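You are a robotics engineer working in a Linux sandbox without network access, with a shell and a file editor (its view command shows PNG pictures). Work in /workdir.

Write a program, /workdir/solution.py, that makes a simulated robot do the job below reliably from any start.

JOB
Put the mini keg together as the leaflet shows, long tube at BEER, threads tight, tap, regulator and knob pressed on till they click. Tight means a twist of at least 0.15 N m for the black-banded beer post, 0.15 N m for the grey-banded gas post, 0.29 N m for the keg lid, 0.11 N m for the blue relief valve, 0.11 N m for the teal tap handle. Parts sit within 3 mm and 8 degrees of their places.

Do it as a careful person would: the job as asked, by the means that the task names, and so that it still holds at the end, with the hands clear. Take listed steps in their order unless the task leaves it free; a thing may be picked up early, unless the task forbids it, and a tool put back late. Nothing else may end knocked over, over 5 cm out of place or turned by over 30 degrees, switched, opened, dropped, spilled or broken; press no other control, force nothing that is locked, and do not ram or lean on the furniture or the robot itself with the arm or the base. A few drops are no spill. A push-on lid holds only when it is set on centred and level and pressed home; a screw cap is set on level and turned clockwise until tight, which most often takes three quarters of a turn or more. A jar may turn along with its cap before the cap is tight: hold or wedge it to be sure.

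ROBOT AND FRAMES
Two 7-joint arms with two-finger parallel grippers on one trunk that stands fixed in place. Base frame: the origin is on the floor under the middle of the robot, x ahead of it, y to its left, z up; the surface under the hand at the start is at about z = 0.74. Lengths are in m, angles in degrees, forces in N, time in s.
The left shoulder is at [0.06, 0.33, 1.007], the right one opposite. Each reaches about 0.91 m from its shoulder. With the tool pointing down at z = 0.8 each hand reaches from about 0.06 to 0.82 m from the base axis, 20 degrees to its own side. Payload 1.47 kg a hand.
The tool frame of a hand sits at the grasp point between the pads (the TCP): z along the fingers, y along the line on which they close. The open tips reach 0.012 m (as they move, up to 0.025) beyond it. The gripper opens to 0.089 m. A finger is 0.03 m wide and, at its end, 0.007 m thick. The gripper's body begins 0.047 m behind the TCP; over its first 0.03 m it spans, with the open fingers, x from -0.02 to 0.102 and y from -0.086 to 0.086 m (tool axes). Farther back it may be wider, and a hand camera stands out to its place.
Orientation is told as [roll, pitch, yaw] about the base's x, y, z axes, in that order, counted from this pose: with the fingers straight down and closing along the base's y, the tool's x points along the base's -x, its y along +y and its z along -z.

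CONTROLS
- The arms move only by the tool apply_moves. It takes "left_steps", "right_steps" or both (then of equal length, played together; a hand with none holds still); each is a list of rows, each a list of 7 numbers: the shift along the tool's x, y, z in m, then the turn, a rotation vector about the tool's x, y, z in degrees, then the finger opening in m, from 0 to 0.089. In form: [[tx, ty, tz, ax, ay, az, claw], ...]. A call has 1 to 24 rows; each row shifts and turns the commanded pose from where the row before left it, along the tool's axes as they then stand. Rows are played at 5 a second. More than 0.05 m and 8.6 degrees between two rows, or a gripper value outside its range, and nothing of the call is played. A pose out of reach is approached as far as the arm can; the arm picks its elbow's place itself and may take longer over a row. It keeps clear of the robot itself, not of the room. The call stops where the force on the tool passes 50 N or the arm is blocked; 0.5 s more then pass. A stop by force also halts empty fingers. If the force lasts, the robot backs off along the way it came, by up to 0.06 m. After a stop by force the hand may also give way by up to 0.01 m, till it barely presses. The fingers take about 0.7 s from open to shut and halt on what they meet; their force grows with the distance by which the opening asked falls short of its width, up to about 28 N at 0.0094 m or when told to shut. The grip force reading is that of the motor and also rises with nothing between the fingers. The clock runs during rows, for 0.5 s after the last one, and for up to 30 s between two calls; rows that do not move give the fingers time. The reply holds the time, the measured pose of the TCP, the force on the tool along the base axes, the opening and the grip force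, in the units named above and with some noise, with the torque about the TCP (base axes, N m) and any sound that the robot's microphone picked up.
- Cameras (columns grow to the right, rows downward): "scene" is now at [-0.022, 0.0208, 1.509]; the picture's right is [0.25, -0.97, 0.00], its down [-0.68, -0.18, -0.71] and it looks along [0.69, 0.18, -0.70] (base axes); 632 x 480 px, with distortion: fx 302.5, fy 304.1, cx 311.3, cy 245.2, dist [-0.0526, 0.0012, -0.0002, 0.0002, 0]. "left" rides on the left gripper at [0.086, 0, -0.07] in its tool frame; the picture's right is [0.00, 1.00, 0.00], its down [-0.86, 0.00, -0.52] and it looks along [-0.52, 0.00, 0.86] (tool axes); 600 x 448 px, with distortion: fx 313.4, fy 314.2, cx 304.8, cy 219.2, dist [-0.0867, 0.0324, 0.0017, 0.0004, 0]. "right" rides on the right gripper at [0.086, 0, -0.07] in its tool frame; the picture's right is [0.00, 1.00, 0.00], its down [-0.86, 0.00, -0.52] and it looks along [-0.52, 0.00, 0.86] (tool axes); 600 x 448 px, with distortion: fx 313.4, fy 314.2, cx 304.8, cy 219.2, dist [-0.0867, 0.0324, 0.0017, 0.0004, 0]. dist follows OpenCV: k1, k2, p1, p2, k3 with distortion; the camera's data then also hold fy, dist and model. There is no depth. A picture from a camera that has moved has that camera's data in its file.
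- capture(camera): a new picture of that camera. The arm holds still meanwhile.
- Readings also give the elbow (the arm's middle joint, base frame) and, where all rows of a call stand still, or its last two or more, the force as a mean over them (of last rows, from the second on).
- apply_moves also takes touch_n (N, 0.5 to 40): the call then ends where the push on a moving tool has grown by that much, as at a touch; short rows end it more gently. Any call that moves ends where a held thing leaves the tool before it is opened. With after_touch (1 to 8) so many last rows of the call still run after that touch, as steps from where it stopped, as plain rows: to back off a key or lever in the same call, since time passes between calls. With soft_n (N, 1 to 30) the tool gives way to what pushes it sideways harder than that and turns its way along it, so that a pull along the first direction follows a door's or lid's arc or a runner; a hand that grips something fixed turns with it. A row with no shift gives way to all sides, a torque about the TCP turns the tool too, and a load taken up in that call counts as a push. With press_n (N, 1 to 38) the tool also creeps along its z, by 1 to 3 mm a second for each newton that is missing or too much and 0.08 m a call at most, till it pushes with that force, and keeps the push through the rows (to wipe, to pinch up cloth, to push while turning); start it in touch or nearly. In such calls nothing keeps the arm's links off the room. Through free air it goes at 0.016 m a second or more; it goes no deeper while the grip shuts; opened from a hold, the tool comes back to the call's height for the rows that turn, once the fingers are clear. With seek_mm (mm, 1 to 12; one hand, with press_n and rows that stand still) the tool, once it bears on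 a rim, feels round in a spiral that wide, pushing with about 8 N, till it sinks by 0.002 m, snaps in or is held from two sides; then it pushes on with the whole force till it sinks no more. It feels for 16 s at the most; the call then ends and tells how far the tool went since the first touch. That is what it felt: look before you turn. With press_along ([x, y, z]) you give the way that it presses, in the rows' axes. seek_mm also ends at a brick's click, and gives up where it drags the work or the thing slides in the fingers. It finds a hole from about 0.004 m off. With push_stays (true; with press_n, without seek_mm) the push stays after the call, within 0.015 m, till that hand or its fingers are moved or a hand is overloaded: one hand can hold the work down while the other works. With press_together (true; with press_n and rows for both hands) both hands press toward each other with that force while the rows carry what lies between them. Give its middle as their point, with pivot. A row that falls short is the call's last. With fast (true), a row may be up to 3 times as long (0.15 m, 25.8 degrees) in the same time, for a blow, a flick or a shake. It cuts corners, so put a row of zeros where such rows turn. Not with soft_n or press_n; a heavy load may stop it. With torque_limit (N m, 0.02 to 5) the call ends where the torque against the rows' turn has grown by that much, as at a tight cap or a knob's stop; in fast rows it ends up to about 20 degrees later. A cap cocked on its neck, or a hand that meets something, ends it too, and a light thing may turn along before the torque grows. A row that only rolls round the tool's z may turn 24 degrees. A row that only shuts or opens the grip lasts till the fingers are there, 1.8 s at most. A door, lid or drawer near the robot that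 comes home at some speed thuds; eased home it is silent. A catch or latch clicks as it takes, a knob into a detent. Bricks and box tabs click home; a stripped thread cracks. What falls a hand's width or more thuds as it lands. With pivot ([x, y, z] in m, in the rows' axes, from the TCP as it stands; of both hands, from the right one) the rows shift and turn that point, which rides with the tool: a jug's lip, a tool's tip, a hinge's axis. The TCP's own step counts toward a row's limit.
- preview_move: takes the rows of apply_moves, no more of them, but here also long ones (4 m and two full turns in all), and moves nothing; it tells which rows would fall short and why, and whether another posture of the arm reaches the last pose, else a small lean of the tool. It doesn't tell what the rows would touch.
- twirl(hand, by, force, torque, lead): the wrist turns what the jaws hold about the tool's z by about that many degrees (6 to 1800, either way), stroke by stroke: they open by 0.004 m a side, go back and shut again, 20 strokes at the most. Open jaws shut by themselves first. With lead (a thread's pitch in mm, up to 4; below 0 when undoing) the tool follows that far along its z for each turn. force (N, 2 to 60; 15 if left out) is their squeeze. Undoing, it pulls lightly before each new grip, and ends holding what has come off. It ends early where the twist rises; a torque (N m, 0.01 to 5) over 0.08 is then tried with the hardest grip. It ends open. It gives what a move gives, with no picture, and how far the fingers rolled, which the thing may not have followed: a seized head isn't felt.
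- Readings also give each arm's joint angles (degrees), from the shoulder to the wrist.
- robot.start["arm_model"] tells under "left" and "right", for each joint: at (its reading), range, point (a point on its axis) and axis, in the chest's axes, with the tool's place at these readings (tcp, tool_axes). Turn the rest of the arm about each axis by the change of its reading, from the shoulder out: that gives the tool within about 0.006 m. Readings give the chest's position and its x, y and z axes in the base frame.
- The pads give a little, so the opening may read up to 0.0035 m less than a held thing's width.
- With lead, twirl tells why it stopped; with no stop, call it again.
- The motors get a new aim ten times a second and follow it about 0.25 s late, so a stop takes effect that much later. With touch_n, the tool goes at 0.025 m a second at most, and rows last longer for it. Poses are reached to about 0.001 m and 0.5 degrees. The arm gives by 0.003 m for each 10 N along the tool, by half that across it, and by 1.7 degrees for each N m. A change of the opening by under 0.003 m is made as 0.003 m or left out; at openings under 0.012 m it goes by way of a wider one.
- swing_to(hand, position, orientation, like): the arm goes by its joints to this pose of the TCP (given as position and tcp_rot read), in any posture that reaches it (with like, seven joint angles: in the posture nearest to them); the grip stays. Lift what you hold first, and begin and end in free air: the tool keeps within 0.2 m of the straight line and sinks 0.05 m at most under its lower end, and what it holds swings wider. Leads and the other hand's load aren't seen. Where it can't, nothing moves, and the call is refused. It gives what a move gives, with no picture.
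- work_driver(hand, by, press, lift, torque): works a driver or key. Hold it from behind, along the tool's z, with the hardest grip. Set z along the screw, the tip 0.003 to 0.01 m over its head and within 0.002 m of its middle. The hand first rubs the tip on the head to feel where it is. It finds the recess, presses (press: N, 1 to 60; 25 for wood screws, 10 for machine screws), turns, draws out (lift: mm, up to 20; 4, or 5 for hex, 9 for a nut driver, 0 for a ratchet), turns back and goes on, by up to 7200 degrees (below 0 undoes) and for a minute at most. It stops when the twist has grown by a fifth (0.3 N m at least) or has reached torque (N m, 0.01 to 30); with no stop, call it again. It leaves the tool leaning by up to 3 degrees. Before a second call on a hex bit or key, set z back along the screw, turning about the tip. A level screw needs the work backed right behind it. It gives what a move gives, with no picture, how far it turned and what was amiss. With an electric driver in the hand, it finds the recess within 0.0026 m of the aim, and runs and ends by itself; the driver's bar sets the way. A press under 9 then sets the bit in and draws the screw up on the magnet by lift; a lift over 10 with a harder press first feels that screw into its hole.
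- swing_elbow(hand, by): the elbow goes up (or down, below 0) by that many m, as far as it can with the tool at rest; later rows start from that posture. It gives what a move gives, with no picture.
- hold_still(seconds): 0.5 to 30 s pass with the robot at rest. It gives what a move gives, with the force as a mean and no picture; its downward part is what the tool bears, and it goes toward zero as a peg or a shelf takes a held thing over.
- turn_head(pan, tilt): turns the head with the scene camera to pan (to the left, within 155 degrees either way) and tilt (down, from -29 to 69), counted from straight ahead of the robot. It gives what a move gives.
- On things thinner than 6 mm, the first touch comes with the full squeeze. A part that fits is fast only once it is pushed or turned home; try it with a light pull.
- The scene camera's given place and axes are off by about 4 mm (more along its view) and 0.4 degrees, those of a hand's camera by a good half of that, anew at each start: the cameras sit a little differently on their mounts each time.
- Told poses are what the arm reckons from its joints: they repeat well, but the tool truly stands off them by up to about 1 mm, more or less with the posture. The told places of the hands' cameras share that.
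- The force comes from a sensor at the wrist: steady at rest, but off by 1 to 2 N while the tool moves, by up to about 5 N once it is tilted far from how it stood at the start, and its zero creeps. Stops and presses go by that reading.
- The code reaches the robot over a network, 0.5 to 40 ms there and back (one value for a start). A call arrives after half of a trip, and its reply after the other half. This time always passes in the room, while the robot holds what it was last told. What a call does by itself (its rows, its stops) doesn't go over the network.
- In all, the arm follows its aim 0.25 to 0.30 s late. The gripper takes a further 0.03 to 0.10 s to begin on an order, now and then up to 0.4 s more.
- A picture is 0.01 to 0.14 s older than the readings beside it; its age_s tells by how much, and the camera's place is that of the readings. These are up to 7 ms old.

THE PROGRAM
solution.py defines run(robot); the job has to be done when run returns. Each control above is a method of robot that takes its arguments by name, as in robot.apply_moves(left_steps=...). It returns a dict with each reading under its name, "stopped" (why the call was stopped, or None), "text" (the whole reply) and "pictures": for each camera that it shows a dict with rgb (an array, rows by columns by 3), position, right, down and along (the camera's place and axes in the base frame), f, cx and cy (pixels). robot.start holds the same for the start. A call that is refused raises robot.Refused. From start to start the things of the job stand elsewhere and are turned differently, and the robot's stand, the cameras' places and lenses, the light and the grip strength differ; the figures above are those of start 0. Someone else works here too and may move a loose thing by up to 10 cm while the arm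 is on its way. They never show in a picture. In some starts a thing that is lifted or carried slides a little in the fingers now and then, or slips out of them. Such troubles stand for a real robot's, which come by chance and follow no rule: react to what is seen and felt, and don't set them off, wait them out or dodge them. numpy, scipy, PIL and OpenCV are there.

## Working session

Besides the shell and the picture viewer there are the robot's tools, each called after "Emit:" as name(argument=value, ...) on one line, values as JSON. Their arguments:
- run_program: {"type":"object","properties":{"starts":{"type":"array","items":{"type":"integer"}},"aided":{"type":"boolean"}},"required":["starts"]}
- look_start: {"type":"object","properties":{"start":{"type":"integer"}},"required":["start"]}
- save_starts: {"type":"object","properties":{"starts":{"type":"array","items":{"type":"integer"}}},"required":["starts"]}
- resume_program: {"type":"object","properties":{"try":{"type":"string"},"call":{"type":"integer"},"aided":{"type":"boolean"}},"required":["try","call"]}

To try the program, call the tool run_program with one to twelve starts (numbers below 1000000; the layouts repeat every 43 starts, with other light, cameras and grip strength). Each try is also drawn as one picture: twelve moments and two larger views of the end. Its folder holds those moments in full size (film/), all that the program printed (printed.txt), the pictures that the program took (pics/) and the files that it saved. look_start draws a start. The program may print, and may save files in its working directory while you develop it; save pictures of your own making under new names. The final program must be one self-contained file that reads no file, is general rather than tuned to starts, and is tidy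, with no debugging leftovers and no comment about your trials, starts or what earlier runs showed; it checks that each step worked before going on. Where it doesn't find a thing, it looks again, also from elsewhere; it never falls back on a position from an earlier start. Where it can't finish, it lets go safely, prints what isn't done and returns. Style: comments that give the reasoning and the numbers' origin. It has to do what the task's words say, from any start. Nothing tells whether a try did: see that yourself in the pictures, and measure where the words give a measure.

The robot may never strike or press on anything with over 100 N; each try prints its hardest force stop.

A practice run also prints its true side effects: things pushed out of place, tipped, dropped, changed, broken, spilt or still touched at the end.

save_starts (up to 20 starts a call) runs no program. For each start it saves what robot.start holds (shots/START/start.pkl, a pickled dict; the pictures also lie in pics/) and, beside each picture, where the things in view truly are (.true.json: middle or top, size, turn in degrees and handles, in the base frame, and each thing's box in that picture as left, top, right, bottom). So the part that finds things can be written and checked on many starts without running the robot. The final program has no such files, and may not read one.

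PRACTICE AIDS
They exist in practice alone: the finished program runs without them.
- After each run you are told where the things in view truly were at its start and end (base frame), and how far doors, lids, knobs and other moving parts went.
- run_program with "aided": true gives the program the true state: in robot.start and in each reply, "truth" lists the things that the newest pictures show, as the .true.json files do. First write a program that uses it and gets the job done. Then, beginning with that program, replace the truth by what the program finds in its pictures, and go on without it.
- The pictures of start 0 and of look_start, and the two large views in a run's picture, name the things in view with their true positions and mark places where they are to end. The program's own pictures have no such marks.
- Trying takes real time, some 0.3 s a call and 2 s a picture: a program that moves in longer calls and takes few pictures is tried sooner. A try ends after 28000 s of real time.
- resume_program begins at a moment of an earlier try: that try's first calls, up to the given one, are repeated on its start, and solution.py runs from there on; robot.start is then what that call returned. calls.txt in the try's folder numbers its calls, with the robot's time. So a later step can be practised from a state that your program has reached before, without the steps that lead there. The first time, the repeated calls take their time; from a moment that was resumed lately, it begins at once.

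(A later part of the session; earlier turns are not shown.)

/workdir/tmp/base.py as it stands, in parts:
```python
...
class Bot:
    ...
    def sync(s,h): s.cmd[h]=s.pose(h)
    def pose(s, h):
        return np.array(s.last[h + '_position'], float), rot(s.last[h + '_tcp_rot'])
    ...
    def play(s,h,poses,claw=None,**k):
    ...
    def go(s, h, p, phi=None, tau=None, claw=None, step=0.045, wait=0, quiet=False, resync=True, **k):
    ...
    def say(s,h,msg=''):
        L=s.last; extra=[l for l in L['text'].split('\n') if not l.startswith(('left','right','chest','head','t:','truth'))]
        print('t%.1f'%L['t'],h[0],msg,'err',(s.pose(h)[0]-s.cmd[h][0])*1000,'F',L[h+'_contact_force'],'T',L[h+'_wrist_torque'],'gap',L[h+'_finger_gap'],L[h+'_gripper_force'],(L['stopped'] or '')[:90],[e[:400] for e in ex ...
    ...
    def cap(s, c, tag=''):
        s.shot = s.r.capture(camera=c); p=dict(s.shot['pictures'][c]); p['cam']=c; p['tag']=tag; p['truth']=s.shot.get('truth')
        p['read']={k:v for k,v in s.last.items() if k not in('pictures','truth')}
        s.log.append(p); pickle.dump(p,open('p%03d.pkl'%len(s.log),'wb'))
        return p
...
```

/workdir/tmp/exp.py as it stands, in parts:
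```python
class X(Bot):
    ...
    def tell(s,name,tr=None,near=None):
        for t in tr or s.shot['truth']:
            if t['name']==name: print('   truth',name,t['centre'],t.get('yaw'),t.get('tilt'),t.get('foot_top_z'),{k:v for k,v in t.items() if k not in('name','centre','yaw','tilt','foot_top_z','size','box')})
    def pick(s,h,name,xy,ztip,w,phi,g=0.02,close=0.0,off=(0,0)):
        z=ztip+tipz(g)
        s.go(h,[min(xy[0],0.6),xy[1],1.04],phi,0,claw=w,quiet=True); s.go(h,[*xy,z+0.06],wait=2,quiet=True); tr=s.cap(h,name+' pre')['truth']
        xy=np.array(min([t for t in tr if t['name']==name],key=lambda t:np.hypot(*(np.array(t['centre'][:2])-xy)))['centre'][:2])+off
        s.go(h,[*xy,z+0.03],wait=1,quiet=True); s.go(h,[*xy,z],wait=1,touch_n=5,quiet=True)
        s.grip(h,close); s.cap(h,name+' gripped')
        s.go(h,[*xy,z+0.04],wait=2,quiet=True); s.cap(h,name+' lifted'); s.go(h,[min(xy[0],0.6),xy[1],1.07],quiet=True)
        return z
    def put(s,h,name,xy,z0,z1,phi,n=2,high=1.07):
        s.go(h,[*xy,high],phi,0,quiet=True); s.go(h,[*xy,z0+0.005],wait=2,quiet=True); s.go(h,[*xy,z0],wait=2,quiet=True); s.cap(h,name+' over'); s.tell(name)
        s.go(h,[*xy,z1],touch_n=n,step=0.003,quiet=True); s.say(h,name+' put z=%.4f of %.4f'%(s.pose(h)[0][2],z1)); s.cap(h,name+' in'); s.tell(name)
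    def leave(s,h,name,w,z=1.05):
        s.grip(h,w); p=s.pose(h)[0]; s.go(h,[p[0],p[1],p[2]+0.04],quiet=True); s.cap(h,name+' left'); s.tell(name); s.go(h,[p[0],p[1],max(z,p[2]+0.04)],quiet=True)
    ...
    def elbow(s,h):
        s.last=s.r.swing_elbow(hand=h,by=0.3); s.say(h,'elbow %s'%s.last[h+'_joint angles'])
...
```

```bash
cd /workdir; ls; ls tmp runs; cat tmp/base.py; cat tmp/exp.py
```

```text
pics
runs
shots
solution.py
start0
tmp
runs:
003_start0
004_start0
005_start0
006_start6
007_start6
008_start14
009_start14
010_start14
011_start14

tmp:
a.png
b.png
base.py
exp.py
lay.py
m.png
mont.py
sel.py
stats.py
t1.py
t2.py
t3.py
t4.py
t5.py
t6.py
import numpy as np, cv2, pickle
from scipy.spatial.transform import Rotation as Rot
np.set_printoptions(precision=4,suppress=True,linewidth=200)
R0 = np.diag([-1.0, 1.0, -1.0])
SH={'left':np.array([0.06,0.33,1.007]),'right':np.array([0.06,-0.33,1.007])}
def rot(rpy):
    return Rot.from_euler('xyz', rpy, degrees=True).as_matrix() @ R0
def axes(phi, tau):
    f,t=np.radians(phi),np.radians(tau)
    h=np.array([np.cos(f),np.sin(f),0]); up=np.array([0,0,1.])
    x=np.cos(t)*h+np.sin(t)*up; z=np.sin(t)*h-np.cos(t)*up
    return np.column_stack([x,np.cross(z,x),z])
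def azim(h,p):
    return np.degrees(np.arctan2(p[1]-SH[h][1],p[0]-SH[h][0]))
def wrap(a): return (a+180)%360-180
def tipz(gap): return 0.012+np.sqrt(0.055**2-(gap/2-0.009)**2)-0.042
def stretch(h,p,R):
    d=p-0.247*R[:,2]-SH[h]; dz=d@R[:,2]
    return np.hypot(np.linalg.norm(d-dz*R[:,2])-0.076,dz)
class Bot:
    def __init__(s, robot):
        s.r = robot; s.last = robot.start; s.n = 0; s.cmd={}; s.claw={}; s.log=[]
        for h in SH: s.sync(h); s.claw[h]=min(0.089,s.last[h+'_finger_gap'])
    def sync(s,h): s.cmd[h]=s.pose(h)
    def pose(s, h):
        return np.array(s.last[h + '_position'], float), rot(s.last[h + '_tcp_rot'])
    def ang(s,h):
        p,R=s.cmd[h]; phi=np.degrees(np.arctan2(R[0,1],-R[1,1])); tau=np.degrees(np.arctan2(R[2,0],-R[2,2]))
        g=azim(h,p)+s.last[h+'_joint angles'][6]*(1 if h=='left' else -1)
        return g+wrap(phi-g),tau
    def play(s,h,poses,claw=None,**k):
        if claw is not None: s.claw[h]=claw
        for i in range(0,len(poses),24):
            p0,Ra=s.cmd[h]; rows=[]
            for p,R in poses[i:i+24]:
                rows.append([*map(float,Ra.T@(p-p0)),*map(float,np.degrees(Rot.from_matrix(Ra.T@R).as_rotvec())),float(s.claw[h])]); p0,Ra=p,R
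            s.last=s.r.apply_moves(**{h+'_steps':rows},**k); s.cmd[h]=(p0,Ra)
            if s.last['stopped']: s.sync(h); break
        return s.last
    def go(s, h, p, phi=None, tau=None, claw=None, step=0.045, wait=0, quiet=False, resync=True, **k):
        if resync: s.sync(h)
        p=np.array(p,float); p0=s.cmd[h][0]; f0,t0=s.ang(h)
        phi=f0 if phi is None else azim(h,p)+wrap(phi-azim(h,p)); tau=t0 if tau is None else tau
        n=int(max(1,np.ceil(np.linalg.norm(p-p0)/step),np.ceil(np.hypot(phi-f0,tau-t0)/7.5)))
        poses=[(p0+(p-p0)*u,axes(f0+(phi-f0)*u,t0+(tau-t0)*u)) for u in np.arange(1,n+1)/n]
        s.play(h,poses+poses[-1:]*wait,claw,**k)
        if not quiet or any('reach' in k for k in s.last): s.say(h,'go %s %.0f %.0f'%(p,phi,tau))
        return s.last
    def say(s,h,msg=''):
        L=s.last; extra=[l for l in L['text'].split('\n') if not l.startswith(('left','right','chest','head','t:','truth'))]
        print('t%.1f'%L['t'],h[0],msg,'err',(s.pose(h)[0]-s.cmd[h][0])*1000,'F',L[h+'_contact_force'],'T',L[h+'_wrist_torque'],'gap',L[h+'_finger_gap'],L[h+'_gripper_force'],(L['stopped'] or '')[:90],[e[:400] for e in extra if not e.startswith('stopped')] or '')
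    def grip(s,h,w,n=1):
        s.play(h,[s.cmd[h]]*n,w); s.say(h,'grip %.3f'%w)
    def cap(s, c, tag=''):
        s.shot = s.r.capture(camera=c); p=dict(s.shot['pictures'][c]); p['cam']=c; p['tag']=tag; p['truth']=s.shot.get('truth')
        p['read']={k:v for k,v in s.last.items() if k not in('pictures','truth')}
        s.log.append(p); pickle.dump(p,open('p%03d.pkl'%len(s.log),'wb'))
        return p
class Cam:
    def __init__(s,p,dp=(0,0,0),dr=(0,0,0)):
        s.rgb=p['rgb']; R=np.column_stack([p['right'],p['down'],p['along']]); u,_,v=np.linalg.svd(R); R=u@v
        s.p=np.array(p['position'])+R@np.array(dp,float); s.R=R@Rot.from_rotvec(dr).as_matrix()
        s.f=np.array([p['f'],p.get('fy',p['f'])]); s.c=np.array([p['cx'],p['cy']]); s.d=np.array(p.get('dist',np.zeros(5)))
    def proj(s,P):
        Q=(np.asarray(P)-s.p)@s.R; x=Q[...,0]/Q[...,2]; y=Q[...,1]/Q[...,2]; r=x*x+y*y; k1,k2,p1,p2,k3=s.d
        g=1+r*(k1+r*(k2+r*k3))
        return np.stack([x*g+2*p1*x*y+p2*(r+2*x*x),y*g+p1*(r+2*y*y)+2*p2*x*y],-1)*s.f+s.c
    def ray(s,uv):
        uv=np.asarray(uv,float); K=np.array([[s.f[0],0,s.c[0]],[0,s.f[1],s.c[1]],[0,0,1]])
        n=cv2.undistortPoints(uv.reshape(-1,1,2),K,s.d).reshape(uv.shape)
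        return np.concatenate([n,np.ones(n.shape[:-1]+(1,))],-1)@s.R.T
    def plane(s,uv,z):
        d=s.ray(uv); return s.p+d*((z-s.p[2])/d[...,2:3])
    def warp(s,P):
        uv=s.proj(P).astype(np.float32); return cv2.remap(s.rgb,uv[...,0],uv[...,1],cv2.INTER_CUBIC)
    def ortho(s,c,half,res):
        a=np.arange(-half,half+res/2,res); X,Y=np.meshgrid(-a,-a,indexing='ij')
        return s.warp(np.stack([X+c[0],Y+c[1],np.full_like(X,c[2])],-1))
class X(Bot):
    T={}
    def upd(s,tr):
        for t in tr or []: s.T[t['name']]=t
    def tell(s,name,tr=None,near=None):
        for t in tr or s.shot['truth']:
            if t['name']==name: print('   truth',name,t['centre'],t.get('yaw'),t.get('tilt'),t.get('foot_top_z'),{k:v for k,v in t.items() if k not in('name','centre','yaw','tilt','foot_top_z','size','box')})
    def pick(s,h,name,xy,ztip,w,phi,g=0.02,close=0.0,off=(0,0)):
        z=ztip+tipz(g)
        s.go(h,[min(xy[0],0.6),xy[1],1.04],phi,0,claw=w,quiet=True); s.go(h,[*xy,z+0.06],wait=2,quiet=True); tr=s.cap(h,name+' pre')['truth']
        xy=np.array(min([t for t in tr if t['name']==name],key=lambda t:np.hypot(*(np.array(t['centre'][:2])-xy)))['centre'][:2])+off
        s.go(h,[*xy,z+0.03],wait=1,quiet=True); s.go(h,[*xy,z],wait=1,touch_n=5,quiet=True)
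        s.grip(h,close); s.cap(h,name+' gripped')
        s.go(h,[*xy,z+0.04],wait=2,quiet=True); s.cap(h,name+' lifted'); s.go(h,[min(xy[0],0.6),xy[1],1.07],quiet=True)
        return z
    def put(s,h,name,xy,z0,z1,phi,n=2,high=1.07):
        s.go(h,[*xy,high],phi,0,quiet=True); s.go(h,[*xy,z0+0.005],wait=2,quiet=True); s.go(h,[*xy,z0],wait=2,quiet=True); s.cap(h,name+' over'); s.tell(name)
        s.go(h,[*xy,z1],touch_n=n,step=0.003,quiet=True); s.say(h,name+' put z=%.4f of %.4f'%(s.pose(h)[0][2],z1)); s.cap(h,name+' in'); s.tell(name)
    def leave(s,h,name,w,z=1.05):
        s.grip(h,w); p=s.pose(h)[0]; s.go(h,[p[0],p[1],p[2]+0.04],quiet=True); s.cap(h,name+' left'); s.tell(name); s.go(h,[p[0],p[1],max(z,p[2]+0.04)],quiet=True)
    def twirl(s,h,**k):
        s.last=s.r.twirl(hand=h,**k); s.sync(h); s.claw[h]=min(0.089,s.last[h+'_finger_gap']); s.say(h,'twirl %s z=%.4f'%(k,s.pose(h)[0][2]))
    def elbow(s,h):
        s.last=s.r.swing_elbow(hand=h,by=0.3); s.say(h,'elbow %s'%s.last[h+'_joint angles'])
BEER=np.array([0.55,-0.068]); GAS=np.array([0.55,0.068]); NECK=np.array([0.55,0.0])
```

```bash
cd /workdir; cat solution.py | tail -80; head -c 9000 runs/011_start14/printed.txt
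```

```text
        L=s.last; extra=[l for l in L['text'].split('\n') if not l.startswith(('left','right','chest','head','t:','truth'))]
        print('t%.1f'%L['t'],h[0],msg,'err',(s.pose(h)[0]-s.cmd[h][0])*1000,'F',L[h+'_contact_force'],'T',L[h+'_wrist_torque'],'gap',L[h+'_finger_gap'],L[h+'_gripper_force'],(L['stopped'] or '')[:90],[e[:400] for e in extra if not e.startswith('stopped')] or '')
    def grip(s,h,w,n=1):
        s.play(h,[s.cmd[h]]*n,w); s.say(h,'grip %.3f'%w)
    def cap(s, c, tag=''):
        s.shot = s.r.capture(camera=c); p=dict(s.shot['pictures'][c]); p['cam']=c; p['tag']=tag; p['truth']=s.shot.get('truth')
        p['read']={k:v for k,v in s.last.items() if k not in('pictures','truth')}
        s.log.append(p); pickle.dump(p,open('p%03d.pkl'%len(s.log),'wb'))
        return p
class Cam:
    def __init__(s,p,dp=(0,0,0),dr=(0,0,0)):
        s.rgb=p['rgb']; R=np.column_stack([p['right'],p['down'],p['along']]); u,_,v=np.linalg.svd(R); R=u@v
        s.p=np.array(p['position'])+R@np.array(dp,float); s.R=R@Rot.from_rotvec(dr).as_matrix()
        s.f=np.array([p['f'],p.get('fy',p['f'])]); s.c=np.array([p['cx'],p['cy']]); s.d=np.array(p.get('dist',np.zeros(5)))
    def proj(s,P):
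        Q=(np.asarray(P)-s.p)@s.R; x=Q[...,0]/Q[...,2]; y=Q[...,1]/Q[...,2]; r=x*x+y*y; k1,k2,p1,p2,k3=s.d
        g=1+r*(k1+r*(k2+r*k3))
        return np.stack([x*g+2*p1*x*y+p2*(r+2*x*x),y*g+p1*(r+2*y*y)+2*p2*x*y],-1)*s.f+s.c
    def ray(s,uv):
        uv=np.asarray(uv,float); K=np.array([[s.f[0],0,s.c[0]],[0,s.f[1],s.c[1]],[0,0,1]])
        n=cv2.undistortPoints(uv.reshape(-1,1,2),K,s.d).reshape(uv.shape)
        return np.concatenate([n,np.ones(n.shape[:-1]+(1,))],-1)@s.R.T
    def plane(s,uv,z):
        d=s.ray(uv); return s.p+d*((z-s.p[2])/d[...,2:3])
    def warp(s,P):
        uv=s.proj(P).astype(np.float32); return cv2.remap(s.rgb,uv[...,0],uv[...,1],cv2.INTER_CUBIC)
    def ortho(s,c,half,res):
        a=np.arange(-half,half+res/2,res); X,Y=np.meshgrid(-a,-a,indexing='ij')
        return s.warp(np.stack([X+c[0],Y+c[1],np.full_like(X,c[2])],-1))
class X(Bot):
    T={}
    def upd(s,tr):
        for t in tr or []: s.T[t['name']]=t
    def tell(s,name,tr=None,near=None):
        for t in tr or s.shot['truth']:
            if t['name']==name: print('   truth',name,t['centre'],t.get('yaw'),t.get('tilt'),t.get('foot_top_z'),{k:v for k,v in t.items() if k not in('name','centre','yaw','tilt','foot_top_z','size','box')})
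    def pick(s,h,name,xy,ztip,w,phi,g=0.02,close=0.0,off=(0,0)):
        z=ztip+tipz(g)
        s.go(h,[min(xy[0],0.6),xy[1],1.04],phi,0,claw=w,quiet=True); s.go(h,[*xy,z+0.06],wait=2,quiet=True); tr=s.cap(h,name+' pre')['truth']
        xy=np.array(min([t for t in tr if t['name']==name],key=lambda t:np.hypot(*(np.array(t['centre'][:2])-xy)))['centre'][:2])+off
        s.go(h,[*xy,z+0.03],wait=1,quiet=True); s.go(h,[*xy,z],wait=1,touch_n=5,quiet=True)
        s.grip(h,close); s.cap(h,name+' gripped')
        s.go(h,[*xy,z+0.04],wait=2,quiet=True); s.cap(h,name+' lifted'); s.go(h,[min(xy[0],0.6),xy[1],1.07],quiet=True)
        return z
    def put(s,h,name,xy,z0,z1,phi,n=2,high=1.07):
        s.go(h,[*xy,high],phi,0,quiet=True); s.go(h,[*xy,z0+0.005],wait=2,quiet=True); s.go(h,[*xy,z0],wait=2,quiet=True); s.cap(h,name+' over'); s.tell(name)
        s.go(h,[*xy,z1],touch_n=n,step=0.003,quiet=True); s.say(h,name+' put z=%.4f of %.4f'%(s.pose(h)[0][2],z1)); s.cap(h,name+' in'); s.tell(name)
    def leave(s,h,name,w,z=1.05):
        s.grip(h,w); p=s.pose(h)[0]; s.go(h,[p[0],p[1],p[2]+0.04],quiet=True); s.cap(h,name+' left'); s.tell(name); s.go(h,[p[0],p[1],max(z,p[2]+0.04)],quiet=True)
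    def twirl(s,h,**k):
        s.last=s.r.twirl(hand=h,**k); s.sync(h); s.claw[h]=min(0.089,s.last[h+'_finger_gap']); s.say(h,'twirl %s z=%.4f'%(k,s.pose(h)[0][2]))
    def elbow(s,h):
        s.last=s.r.swing_elbow(hand=h,by=0.3); s.say(h,'elbow %s'%s.last[h+'_joint angles'])
BEER=np.array([0.55,-0.068]); GAS=np.array([0.55,0.068]); NECK=np.array([0.55,0.0])
def run(robot):
    b = X(robot); h='left'
    b.go(h,[*BEER,0.957],20,0,wait=2)
    b.twirl(h,by=720,force=20,torque=0.22,lead=1.5); b.leave(h,'black-banded beer post',0.04); b.go(h,[0.5,0.1,1.05],20,0); b.elbow(h)
    n='lid gasket'; xy=np.array([0.341,0.116]); b.go(h,[*xy,1.0],90,0,claw=0.022)
    z=0.741+tipz(0.01); p=xy+[0.0245,0]
    b.go(h,[*p,z+0.03],wait=2,quiet=True); b.go(h,[*p,z+0.01],wait=2,quiet=True); b.go(h,[*p,z],wait=2); b.grip(h,0.0,3); b.cap(h,'gwall'); b.tell(n); b.go(h,[*p,z+0.02],wait=4,step=0.005); b.cap(h,'gl wall'); b.tell(n)
    g=np.array([t for t in b.shot['truth'] if t['name']==n][0]['centre'])-b.pose(h)[0]; print(g)
    b.go(h,[0.36,0.116,1.0],quiet=True)
    b.put(h,n,NECK-g[:2],0.916+z-0.74+0.003,0.91+z-0.74,90,n=1.5,high=1.0); b.leave(h,n,0.02)
    b.go(h,[0.35,0.4,1.05],0,0,quiet=True)
    h='right'; n='keg lid'
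    z=b.pick(h,n,[0.588,-0.285],0.748,0.08,-90,g=0.058); d=z-0.74
    b.put(h,n,NECK,0.916+d+0.003,0.9+d,0,high=1.0)
    b.twirl(h,by=1440,force=20,torque=0.42,lead=1.5); b.cap(h,'tw'); b.tell(n); b.leave(h,n,0.07); b.go(h,[0.5,-0.1,1.05],0,0); b.elbow(h)
    n='blue relief valve'
    z=b.pick(h,n,[0.401,-0.086],0.75,0.04,-130); d=z-0.74
    b.put(h,n,NECK,0.924+d+0.003,0.91+d,0,high=1.0)
    b.twirl(h,by=1440,force=20,torque=0.16,lead=1.0); b.cap(h,'tw'); b.tell(n); b.leave(h,n,0.04); b.go(h,[0.5,-0.1,1.05],0,0); b.elbow(h)
    for n,xy,phi,port in (('black beer tap',[0.637,-0.17],-145,BEER),('grey gas regulator',[0.671,-0.253],-94,GAS)):
        z=b.pick(h,n,xy,0.778,0.05,phi); d=z-0.74
        b.put(h,n,port,0.94+d+0.003,0.915+d,0 if 'tap' in n else 180,n=3,high=1.03)
        for k in range(6):
            p=b.pose(h)[0]; b.play(h,[(b.cmd[h][0]-[0,0,0.0015],b.cmd[h][1])]*3); b.say(h,'press z=%.4f'%b.pose(h)[0][2])
            if b.last['right_contact_force'][2]>28: break
        b.cap(h,n+' pressed'); b.tell(n); b.leave(h,n,0.05)
t307.5 l go [ 0.55  -0.068  0.957] 20 0 err [ 0.9  0.4 -1.1] F [0.3, -0.2, 0.1] T [0.04, 0.04, 0.0] gap 0.0404 0.0  
t359.3 l twirl {'by': 720, 'force': 20, 'torque': 0.22, 'lead': 1.5} z=0.9548 err [0. 0. 0.] F [0.1, -0.4, 0.4] T [0.07, 0.02, 0.0] gap 0.0295 0.0 the twist at the wrist rose to the torque asked for ['fingers rolled: 434.0', 'strokes: 7']
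t360.3 l grip 0.040 err [0. 0. 0.] F [0.2, -0.4, 0.3] T [0.06, 0.03, 0.0] gap 0.0396 0.1  
   truth black-banded beer post [0.55, -0.068, 0.92] -11.0 0 [0.9, 0.94] {}
t365.3 l go [0.5  0.1  1.05] 20 0 err [-1.1 -1.   0.8] F [0.5, -0.2, 0.3] T [0.04, 0.08, 0.0] gap 0.0396 0.1  
t366.1 l elbow [4.5, 3.6, 24.1, 99.3, -1.4, 77.5, 49.3] err [-1.  -0.9  0.7] F [0.5, -0.2, 0.3] T [0.03, 0.07, -0.01] gap 0.0396 0.0  
t368.7 l go [0.341 0.116 1.   ] 90 0 err [-0.3  0.4 -0.9] F [0.2, -0.3, 0.4] T [0.06, 0.05, -0.01] gap 0.0216 0.0  
t373.2 l go [0.3655 0.116  0.7659] 90 0 err [0.7    0.     0.4456] F [0.3, -0.3, 0.3] T [0.05, 0.04, -0.01] gap 0.0216 0.1  
t374.6 l grip 0.000 err [0.5    0.     0.4456] F [0.3, -0.1, 0.3] T [0.02, 0.05, -0.01] gap 0.0092 24.1  
   truth lid gasket [0.342, 0.116, 0.744] -61.0 0 [0.74, 0.747] {}
t377.0 l go [0.3655 0.116  0.7859] 90 0 err [-0.      0.7    -0.6544] F [0.4, -0.3, 0.2] T [0.06, 0.05, -0.01] gap 0.0092 24.6  
   truth lid gasket [0.341, 0.117, 0.763] -61.0 0 [0.76, 0.766] {}
[-0.0245  0.0003 -0.0222]
   truth lid gasket [0.55, 0.0, 0.922] -61.0 0 [0.919, 0.926] {}
t385.7 l lid gasket put z=0.9408 of 0.9359 err [0. 0. 0.] F [0.6, -0.4, 0.5] T [0.05, 0.06, 0.0] gap 0.0092 24.0 stopped in row 3 (left hand): the force on the tool changed by as much as was asked; the c 
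   truth lid gasket [0.55, 0.0, 0.919] -61.0 0 [0.916, 0.922] {}
t386.8 l grip 0.020 err [-0.1  0.  -0.1] F [0.3, -0.3, 0.3] T [0.05, 0.05, -0.01] gap 0.0204 0.0  
   truth lid gasket [0.549, 0.0, 0.903] -66.0 0 [0.9, 0.906] {}
t402.6 r grip 0.000 err [-0.1     0.7     0.0652] F [0.4, -0.3, 0.1] T [0.05, 0.05, -0.01] gap 0.058 24.3  
   truth keg lid [0.551, 0.0, 0.928] 87.0 1 [0.919, 0.937] {}
t412.6 r keg lid put z=0.9447 of 0.9292 err [0. 0. 0.] F [0.8, -0.1, -0.6] T [0.03, 0.1, -0.01] gap 0.058 23.5 stopped in row 4 (right hand): the force on the tool changed by as much as was asked; the  
   truth keg lid [0.551, 0.001, 0.926] 86.0 0 [0.916, 0.935] {}
t475.3 r twirl {'by': 1440, 'force': 20, 'torque': 0.42, 'lead': 1.5} z=0.9393 err [0. 0. 0.] F [0.2, -0.2, 0.0] T [0.02, 0.03, -0.02] gap 0.0732 0.1  ['fingers rolled: 1030.0', 'strokes: 7']
   truth keg lid [0.55, 0.0, 0.916] 134.0 0 [0.907, 0.925] {}
t476.7 r grip 0.070 err [0. 0. 0.] F [0.1, -0.1, 0.3] T [0.02, 0.01, -0.02] gap 0.0701 0.0  
   truth keg lid [0.55, 0.0, 0.916] 134.0 0 [0.907, 0.925] {}
t482.8 r go [ 0.5  -0.1   1.05] -0 0 err [ 1.  -0.5 -0.1] F [0.1, -0.3, 0.2] T [0.05, 0.01, -0.01] gap 0.0701 0.1  
t483.7 r elbow [28.8, 3.4, -1.3, 99.4, 0.0, 77.2, 27.3] err [ 1.1 -0.4 -0.3] F [0.4, 0.1, 0.4] T [-0.01, 0.05, -0.01] gap 0.0701 0.0  
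t494.0 r grip 0.000 err [-0.7     0.6    -0.3909] F [0.1, -0.2, 0.5] T [0.03, 0.01, -0.01] gap 0.0208 23.9  
   truth blue relief valve [0.55, 0.0, 0.938] 133.0 1 [0.927, 0.949] {}
t504.8 r blue relief valve put z=0.9576 of 0.9450 err [0. 0. 0.] F [0.0, -0.1, 0.2] T [0.07, -0.01, -0.02] gap 0.0208 24.2 stopped in row 3 (right hand): the force on the tool changed by as much as was asked; the  
   truth blue relief valve [0.55, 0.0, 0.933] 133.0 0 [0.923, 0.944] {}
t566.2 r twirl {'by': 1440, 'force': 20, 'torque': 0.16, 'lead': 1.0} z=0.9548 err [0. 0. 0.] F [0.2, -0.4, 0.0] T [0.06, 0.01, 0.0] gap 0.0316 0.0  ['fingers rolled: 1030.0', 'strokes: 7']
   truth blue relief valve [0.55, 0.0, 0.93] -176.0 0 [0.919, 0.94] {}
t567.2 r grip 0.040 err [0. 0. 0.] F [-0.1, -0.4, -0.1] T [0.06, -0.02, 0.0] gap 0.0396 0.1  
   truth blue relief valve [0.55, 0.0, 0.93] -176.0 0 [0.919, 0.94] {}
t573.3 r go [ 0.5  -0.1   1.05] -0 0 err [0.5 0.  1. ] F [0.0, -0.5, 0.4] T [0.08, -0.01, -0.01] gap 0.0396 0.1  
t574.2 r elbow [27.4, 3.5, 0.3, 98.9, -0.2, 77.7, 27.7] err [ 0.6 -0.1  1.2] F [0.4, -0.3, 0.2] T [0.05, 0.05, -0.01] gap 0.0396 0.1  
t584.7 r grip 0.000 err [ 0.1    -0.4     0.6091] F [0.4, -0.3, 0.3] T [0.02, 0.02, -0.01] gap 0.0204 23.8  
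   truth black beer tap [0.55, -0.067, 0.975] -91.0 0 [0.942, 1.007] {}
t595.9 r black beer tap put z=1.0036 of 0.9780 err [0. 0. 0.] F [0.5, -0.1, 0.0] T [0.02, 0.01, -0.01] gap 0.0204 23.9 stopped in row 3 (right hand): the force on the tool changed by as much as was asked; the  
   truth black beer tap [0.55, -0.067, 0.972] -91.0 1 [0.94, 1.005] {}
t597.1 r press z=1.0036 err [0.  0.  1.5] F [0.2, -0.3, 2.4] T [0.0, 0.04, -0.01] gap 0.0204 24.4  
t598.2 r press z=1.0034 err [0.3 0.  2.8] F [0.1, -0.3, 4.9] T [-0.04, 0.01, -0.01] gap 0.0204 23.8  
t599.4 r press z=1.0034 err [0.2 0.  4.3] F [1.0, -0.7, 6.2] T [0.01, 0.0, 0.0] gap 0.0204 24.3  
t600.6 r press z=1.0032 err [1.3 0.2 5.6] F [1.0, -0.5, 7.5] T [-0.03, -0.04, -0.01] gap 0.0204 24.1  
t601.8 r press z=1.0029 err [1.8 0.2 6.8] F [1.5, -0.7, 9.3] T [-0.05, -0.14, -0.01] gap 0.0204 24.1  
t603.0 r press z=1.0028 err [2.3 0.  8.2] F [1.9, -0.7, 10.0] T [-0.07, -0.13, -0.01] gap 0.0204 24.0  
   truth black beer tap [0.552, -0.067, 0.973] -91.0 4 [0.938, 1.007] {}
t604.6 r grip 0.050 err [2.3 0.  8.2] F [0.0, -0.1, 0.5] T [0.02, 0.0, -0.01] gap 0.0504 0.1  
   truth black beer tap [0.607, -0.03, 0.91] 54.0 95 [0.885, 0.936] {}
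t616.0 r grip 0.000 err [0.2    0.4    0.1091] F [0.2, 0.2, 0.9] T [0.0, 0.07, -0.02] gap 0.0281 23.5  
   truth grey gas regulator [0.549, 0.068, 0.975] -90.0 1 [0.943, 1.007] {}
t631.2 r grey gas regulator put z=1.0022 of 0.9780 err [0. 0. 0.] F [-0.3, 0.0, -0.4] T [0.01, 0.07, -0.01] gap 0.0281 23.5 stopped in row 3 (right hand): the force on the tool changed by as much as was asked; the  
   truth grey gas regulator [0.548, 0.069, 0.971] -90.0 1 [0.939, 1.003] {}
t632.4 r press z=1.0020 err [-0.1  0.   1.3] F [-0.7, -0.2, 1.5] T [0.04, 0.03, -0.01] gap 0.0281 23.7  
t633.6 r press z=1.0018 err [0.5 0.  2.6] F [-1.3, -0.5, 3.5] T [-0.03, 0.14, 0.0] gap 0.0281 23.4  
t634.8 r press z=0.9974 err [-0.5  0.1 -0.3] F [-2.5, -0.2, -1.4] T [0.01, 0.13, -0.01] gap 0.0281 24.1  
t636.0 r press z=0.9974 err [-0.3  0.1  1.2] F [-2.3, -0.5, -0.2] T [0.0, 0.19, -0.01] gap 0.0281 24.5  
t637.1 r press z=0.9953 err [0.9 0.  0.6] F [-0.4, 0.3, 0.0] T [-0.03, 0.11, -0.01] gap 0.0281 24.0  
t638.3 r press z=0.9935 err [0.7 0.  0.3] F [-0.3, -0.2, -0.3] T [0.05, 0.03, 0.0] gap 0.0281 23.6  
   truth grey gas regulator [0.548, 0.068, 0.963] -90.0 5 [0.93, 0.997] {}
t639.7 r grip 0.050 err [0.8 0.  0.4] F [0.6, -0.1, 0.7] T [0.02, 0.08, -0.01] gap 0.0499 0.0  
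   truth grey gas regulator [0.546, 0.068, 0.96] -88.0 0 [0.928, 0.991] {}
```

View /workdir/start0/pics/000_scene.png

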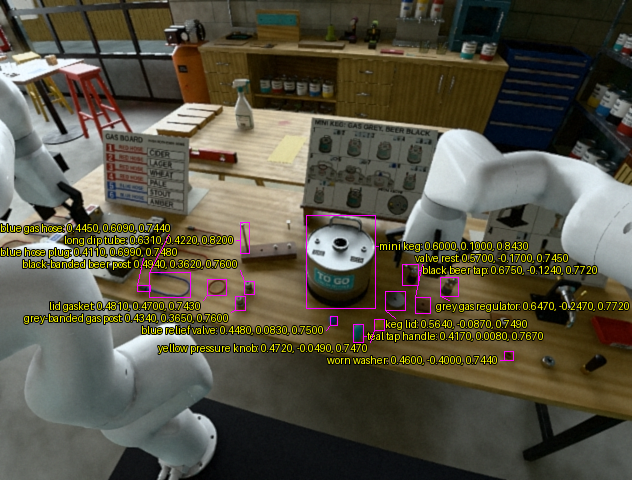

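```bash
cd /workdir; ls runs/011_start14 runs/011_start14/film | head -80; cat tmp/sel.py tmp/lay.py; cat runs/011_start14/calls.txt | tail -70 | cut -c1-150
```

```text
runs/011_start14:
calls.txt
film
film.png
p001.pkl
p002.pkl
p003.pkl
p004.pkl
p005.pkl
p006.pkl
p007.pkl
p008.pkl
p009.pkl
p010.pkl
p011.pkl
p012.pkl
p013.pkl
p014.pkl
p015.pkl
p016.pkl
p017.pkl
p018.pkl
p019.pkl
p020.pkl
p021.pkl
p022.pkl
p023.pkl
p024.pkl
p025.pkl
p026.pkl
p027.pkl
p028.pkl
p029.pkl
p030.pkl
p031.pkl
p032.pkl
p033.pkl
p034.pkl
pics
printed.txt
solution.py

runs/011_start14/film:
00_149s.png
01_176s.png
02_222s.png
03_236s.png
04_297s.png
05_359s.png
06_399s.png
07_475s.png
08_501s.png
09_566s.png
10_629s.png
11_641s.png
import pickle,numpy as np,sys,glob,cv2,re
d,pat=sys.argv[1:3]; cols=int(sys.argv[3]) if len(sys.argv)>3 else 4; sc=float(sys.argv[4]) if len(sys.argv)>4 else 0.75
crop=list(map(int,sys.argv[5].split(','))) if len(sys.argv)>5 else None
d=glob.glob('/workdir/runs/%s*'%d)[0]
ims=[]
for f in sorted(glob.glob(d+'/p[0-9]*.pkl')):
    p=pickle.load(open(f,'rb'))
    if re.search(pat,f[-7:-4]+' '+p['tag']):
        im=p['rgb'][:448,:600]
        if crop: im=im[crop[1]:crop[3],crop[0]:crop[2]]
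        im=cv2.resize(im,None,fx=sc,fy=sc,interpolation=cv2.INTER_AREA if sc<1 else cv2.INTER_CUBIC); cv2.putText(im,f[-7:-4]+' '+p['cam'][0]+' '+p['tag'],(3,12),0,0.45,(255,255,0)); ims.append(im)
while len(ims)%cols: ims.append(ims[0]*0)
cv2.imwrite('/workdir/tmp/a.png',np.vstack([np.hstack(ims[i:i+cols]) for i in range(0,len(ims),cols)])[...,::-1])
import json,numpy as np,cv2
def things(s):
    seen={}
    for c in ['scene','right','left']:
        d=json.load(open(f'/workdir/shots/{s}/pics/000_{c}.true.json'))
        for t in d['things']: seen[(t['name'],tuple(t['centre']))]=t
    return list(seen.values())
if __name__=='__main__':
    col={'long':(255,0,255),'poppet':(120,120,120),'short':(255,0,0),'lid g':(0,0,255),'black-':(0,0,0),'grey-':(150,150,150),'black b':(0,80,0),'grey g':(0,160,160),'keg lid':(90,90,90),'blue r':(255,100,0),'teal':(160,160,0),'yellow':(0,220,255),'mini':(50,50,50),'valve':(30,60,120)}
    W=np.full((4*330,4*480,3),255,np.uint8)
    import sys
    off=int(sys.argv[1])
    for s in range(off,off+16):
        k=s-off
        im=W[(k//4)*330:(k//4+1)*330,(k%4)*480:(k%4+1)*480]
        P=lambda c:(int(240-c[1]*480),int(330-(c[0]-0.28)*480))
        cv2.rectangle(im,(0,0),(479,329),(0,0,0)); cv2.putText(im,str(s),(5,20),0,0.7,(0,0,0))
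        for t in things(s):
            if t.get('tilt',0) not in (0,) and 'hose' not in t['name']: print(s,t)
            for n,c in col.items():
                if t['name'].startswith(n):
                    cv2.circle(im,P(t['centre']),int(t['size'][0]*240),c,2 if n in('mini','lid g') else -1)
                    if n in('black b','grey g'):
                        a=np.radians(t['yaw']); cv2.line(im,P(t['centre']),P(np.array(t['centre'][:2])+0.04*np.array([np.cos(a),np.sin(a)])),c)
                    cv2.putText(im,t['name'][:7],(P(t['centre'])[0]+8,P(t['centre'])[1]),0,0.3,(0,0,0))
    cv2.imwrite('/workdir/tmp/a.png',W)
191 497.1 s apply_moves
192 501.2 s apply_moves
193 502.4 s apply_moves
194 503.6 s apply_moves
195 503.6 s capture
196 504.8 s apply_moves
197 504.9 s capture
198 566.2 s twirl
199 566.2 s capture
200 567.2 s apply_moves
201 568.1 s apply_moves
202 568.1 s capture
203 569.1 s apply_moves
204 573.3 s apply_moves
205 574.2 s swing_elbow
206 578.8 s apply_moves
207 580.5 s apply_moves
208 580.6 s capture
209 581.5 s apply_moves
210 583.5 s apply_moves
211 584.7 s apply_moves
212 584.7 s capture
213 585.9 s apply_moves
214 585.9 s capture
215 587.7 s apply_moves
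216 592.3 s apply_moves
217 593.5 s apply_moves
218 594.6 s apply_moves
219 594.6 s capture
220 595.9 s apply_moves
221 595.9 s capture
222 597.1 s apply_moves
223 598.2 s apply_moves
224 599.4 s apply_moves
225 600.6 s apply_moves
226 601.8 s apply_moves
227 603.0 s apply_moves
228 603.0 s capture
229 604.6 s apply_moves
230 605.5 s apply_moves
231 605.5 s capture
232 606.3 s apply_moves
233 609.5 s apply_moves
234 611.5 s apply_moves
235 611.5 s capture
236 612.5 s apply_moves
237 614.5 s apply_moves
238 616.0 s apply_moves
239 616.0 s capture
240 617.2 s apply_moves
241 617.2 s capture
242 619.2 s apply_moves
243 624.6 s apply_moves
244 627.7 s apply_moves
245 628.9 s apply_moves
246 630.1 s apply_moves
247 630.1 s capture
248 631.2 s apply_moves
249 631.2 s capture
250 632.4 s apply_moves
251 633.6 s apply_moves
252 634.8 s apply_moves
253 636.0 s apply_moves
254 637.1 s apply_moves
255 638.3 s apply_moves
256 638.3 s capture
257 639.7 s apply_moves
258 640.7 s apply_moves
259 640.7 s capture
260 641.5 s apply_moves
```

```bash
cd /workdir; cat > tmp/run.py <<'EOF'
def run(robot):
    b = X(robot); h='right'; b.claw[h]=0.0
    n='black beer tap'
    b.say(h,'start %s'%b.pose(h)[0])
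    p=b.pose(h)[0]
    b.go(h,[p[0],p[1],0.99],touch_n=2,step=0.003)
    b.play(h,[b.cmd[h]]*10,press_n=20,seek_mm=4); b.say(h,'seek %s'%b.pose(h)[0]); print(b.last['text']); b.sync(h)
    b.cap(h,'seek'); b.tell(n)
    b.play(h,[b.cmd[h]]*10,press_n=30); b.say(h,'press %s'%b.pose(h)[0]); print(b.last['text']); b.sync(h)
    b.cap(h,'press'); b.tell(n)
    b.leave(h,n,0.05)
    b.go(h,[0.5,-0.1,1.08],0,0); b.elbow(h)
    n='grey gas regulator'
    z=b.pick(h,n,[0.671,-0.253],0.760,0.05,-94); d=z-0.74
    b.put(h,n,GAS,0.94+d+0.003,0.915+d,180,n=2,high=1.08)
    b.play(h,[b.cmd[h]]*10,press_n=20,seek_mm=4); b.say(h,'seek %s'%b.pose(h)[0]); print(b.last['text']); b.sync(h)
    b.cap(h,'seek'); b.tell(n)
    b.play(h,[b.cmd[h]]*10,press_n=30); b.say(h,'press %s'%b.pose(h)[0]); print(b.last['text']); b.sync(h)
    b.cap(h,'press'); b.tell(n)
    b.leave(h,n,0.05)
    b.go(h,[0.5,-0.1,1.1],0,0); b.elbow(h)
    b.cap('scene'); 
    for t in b.shot['truth']: print(t)
EOF
cat tmp/base.py tmp/exp.py tmp/run.py > solution.py
```

```text
(no output)
```

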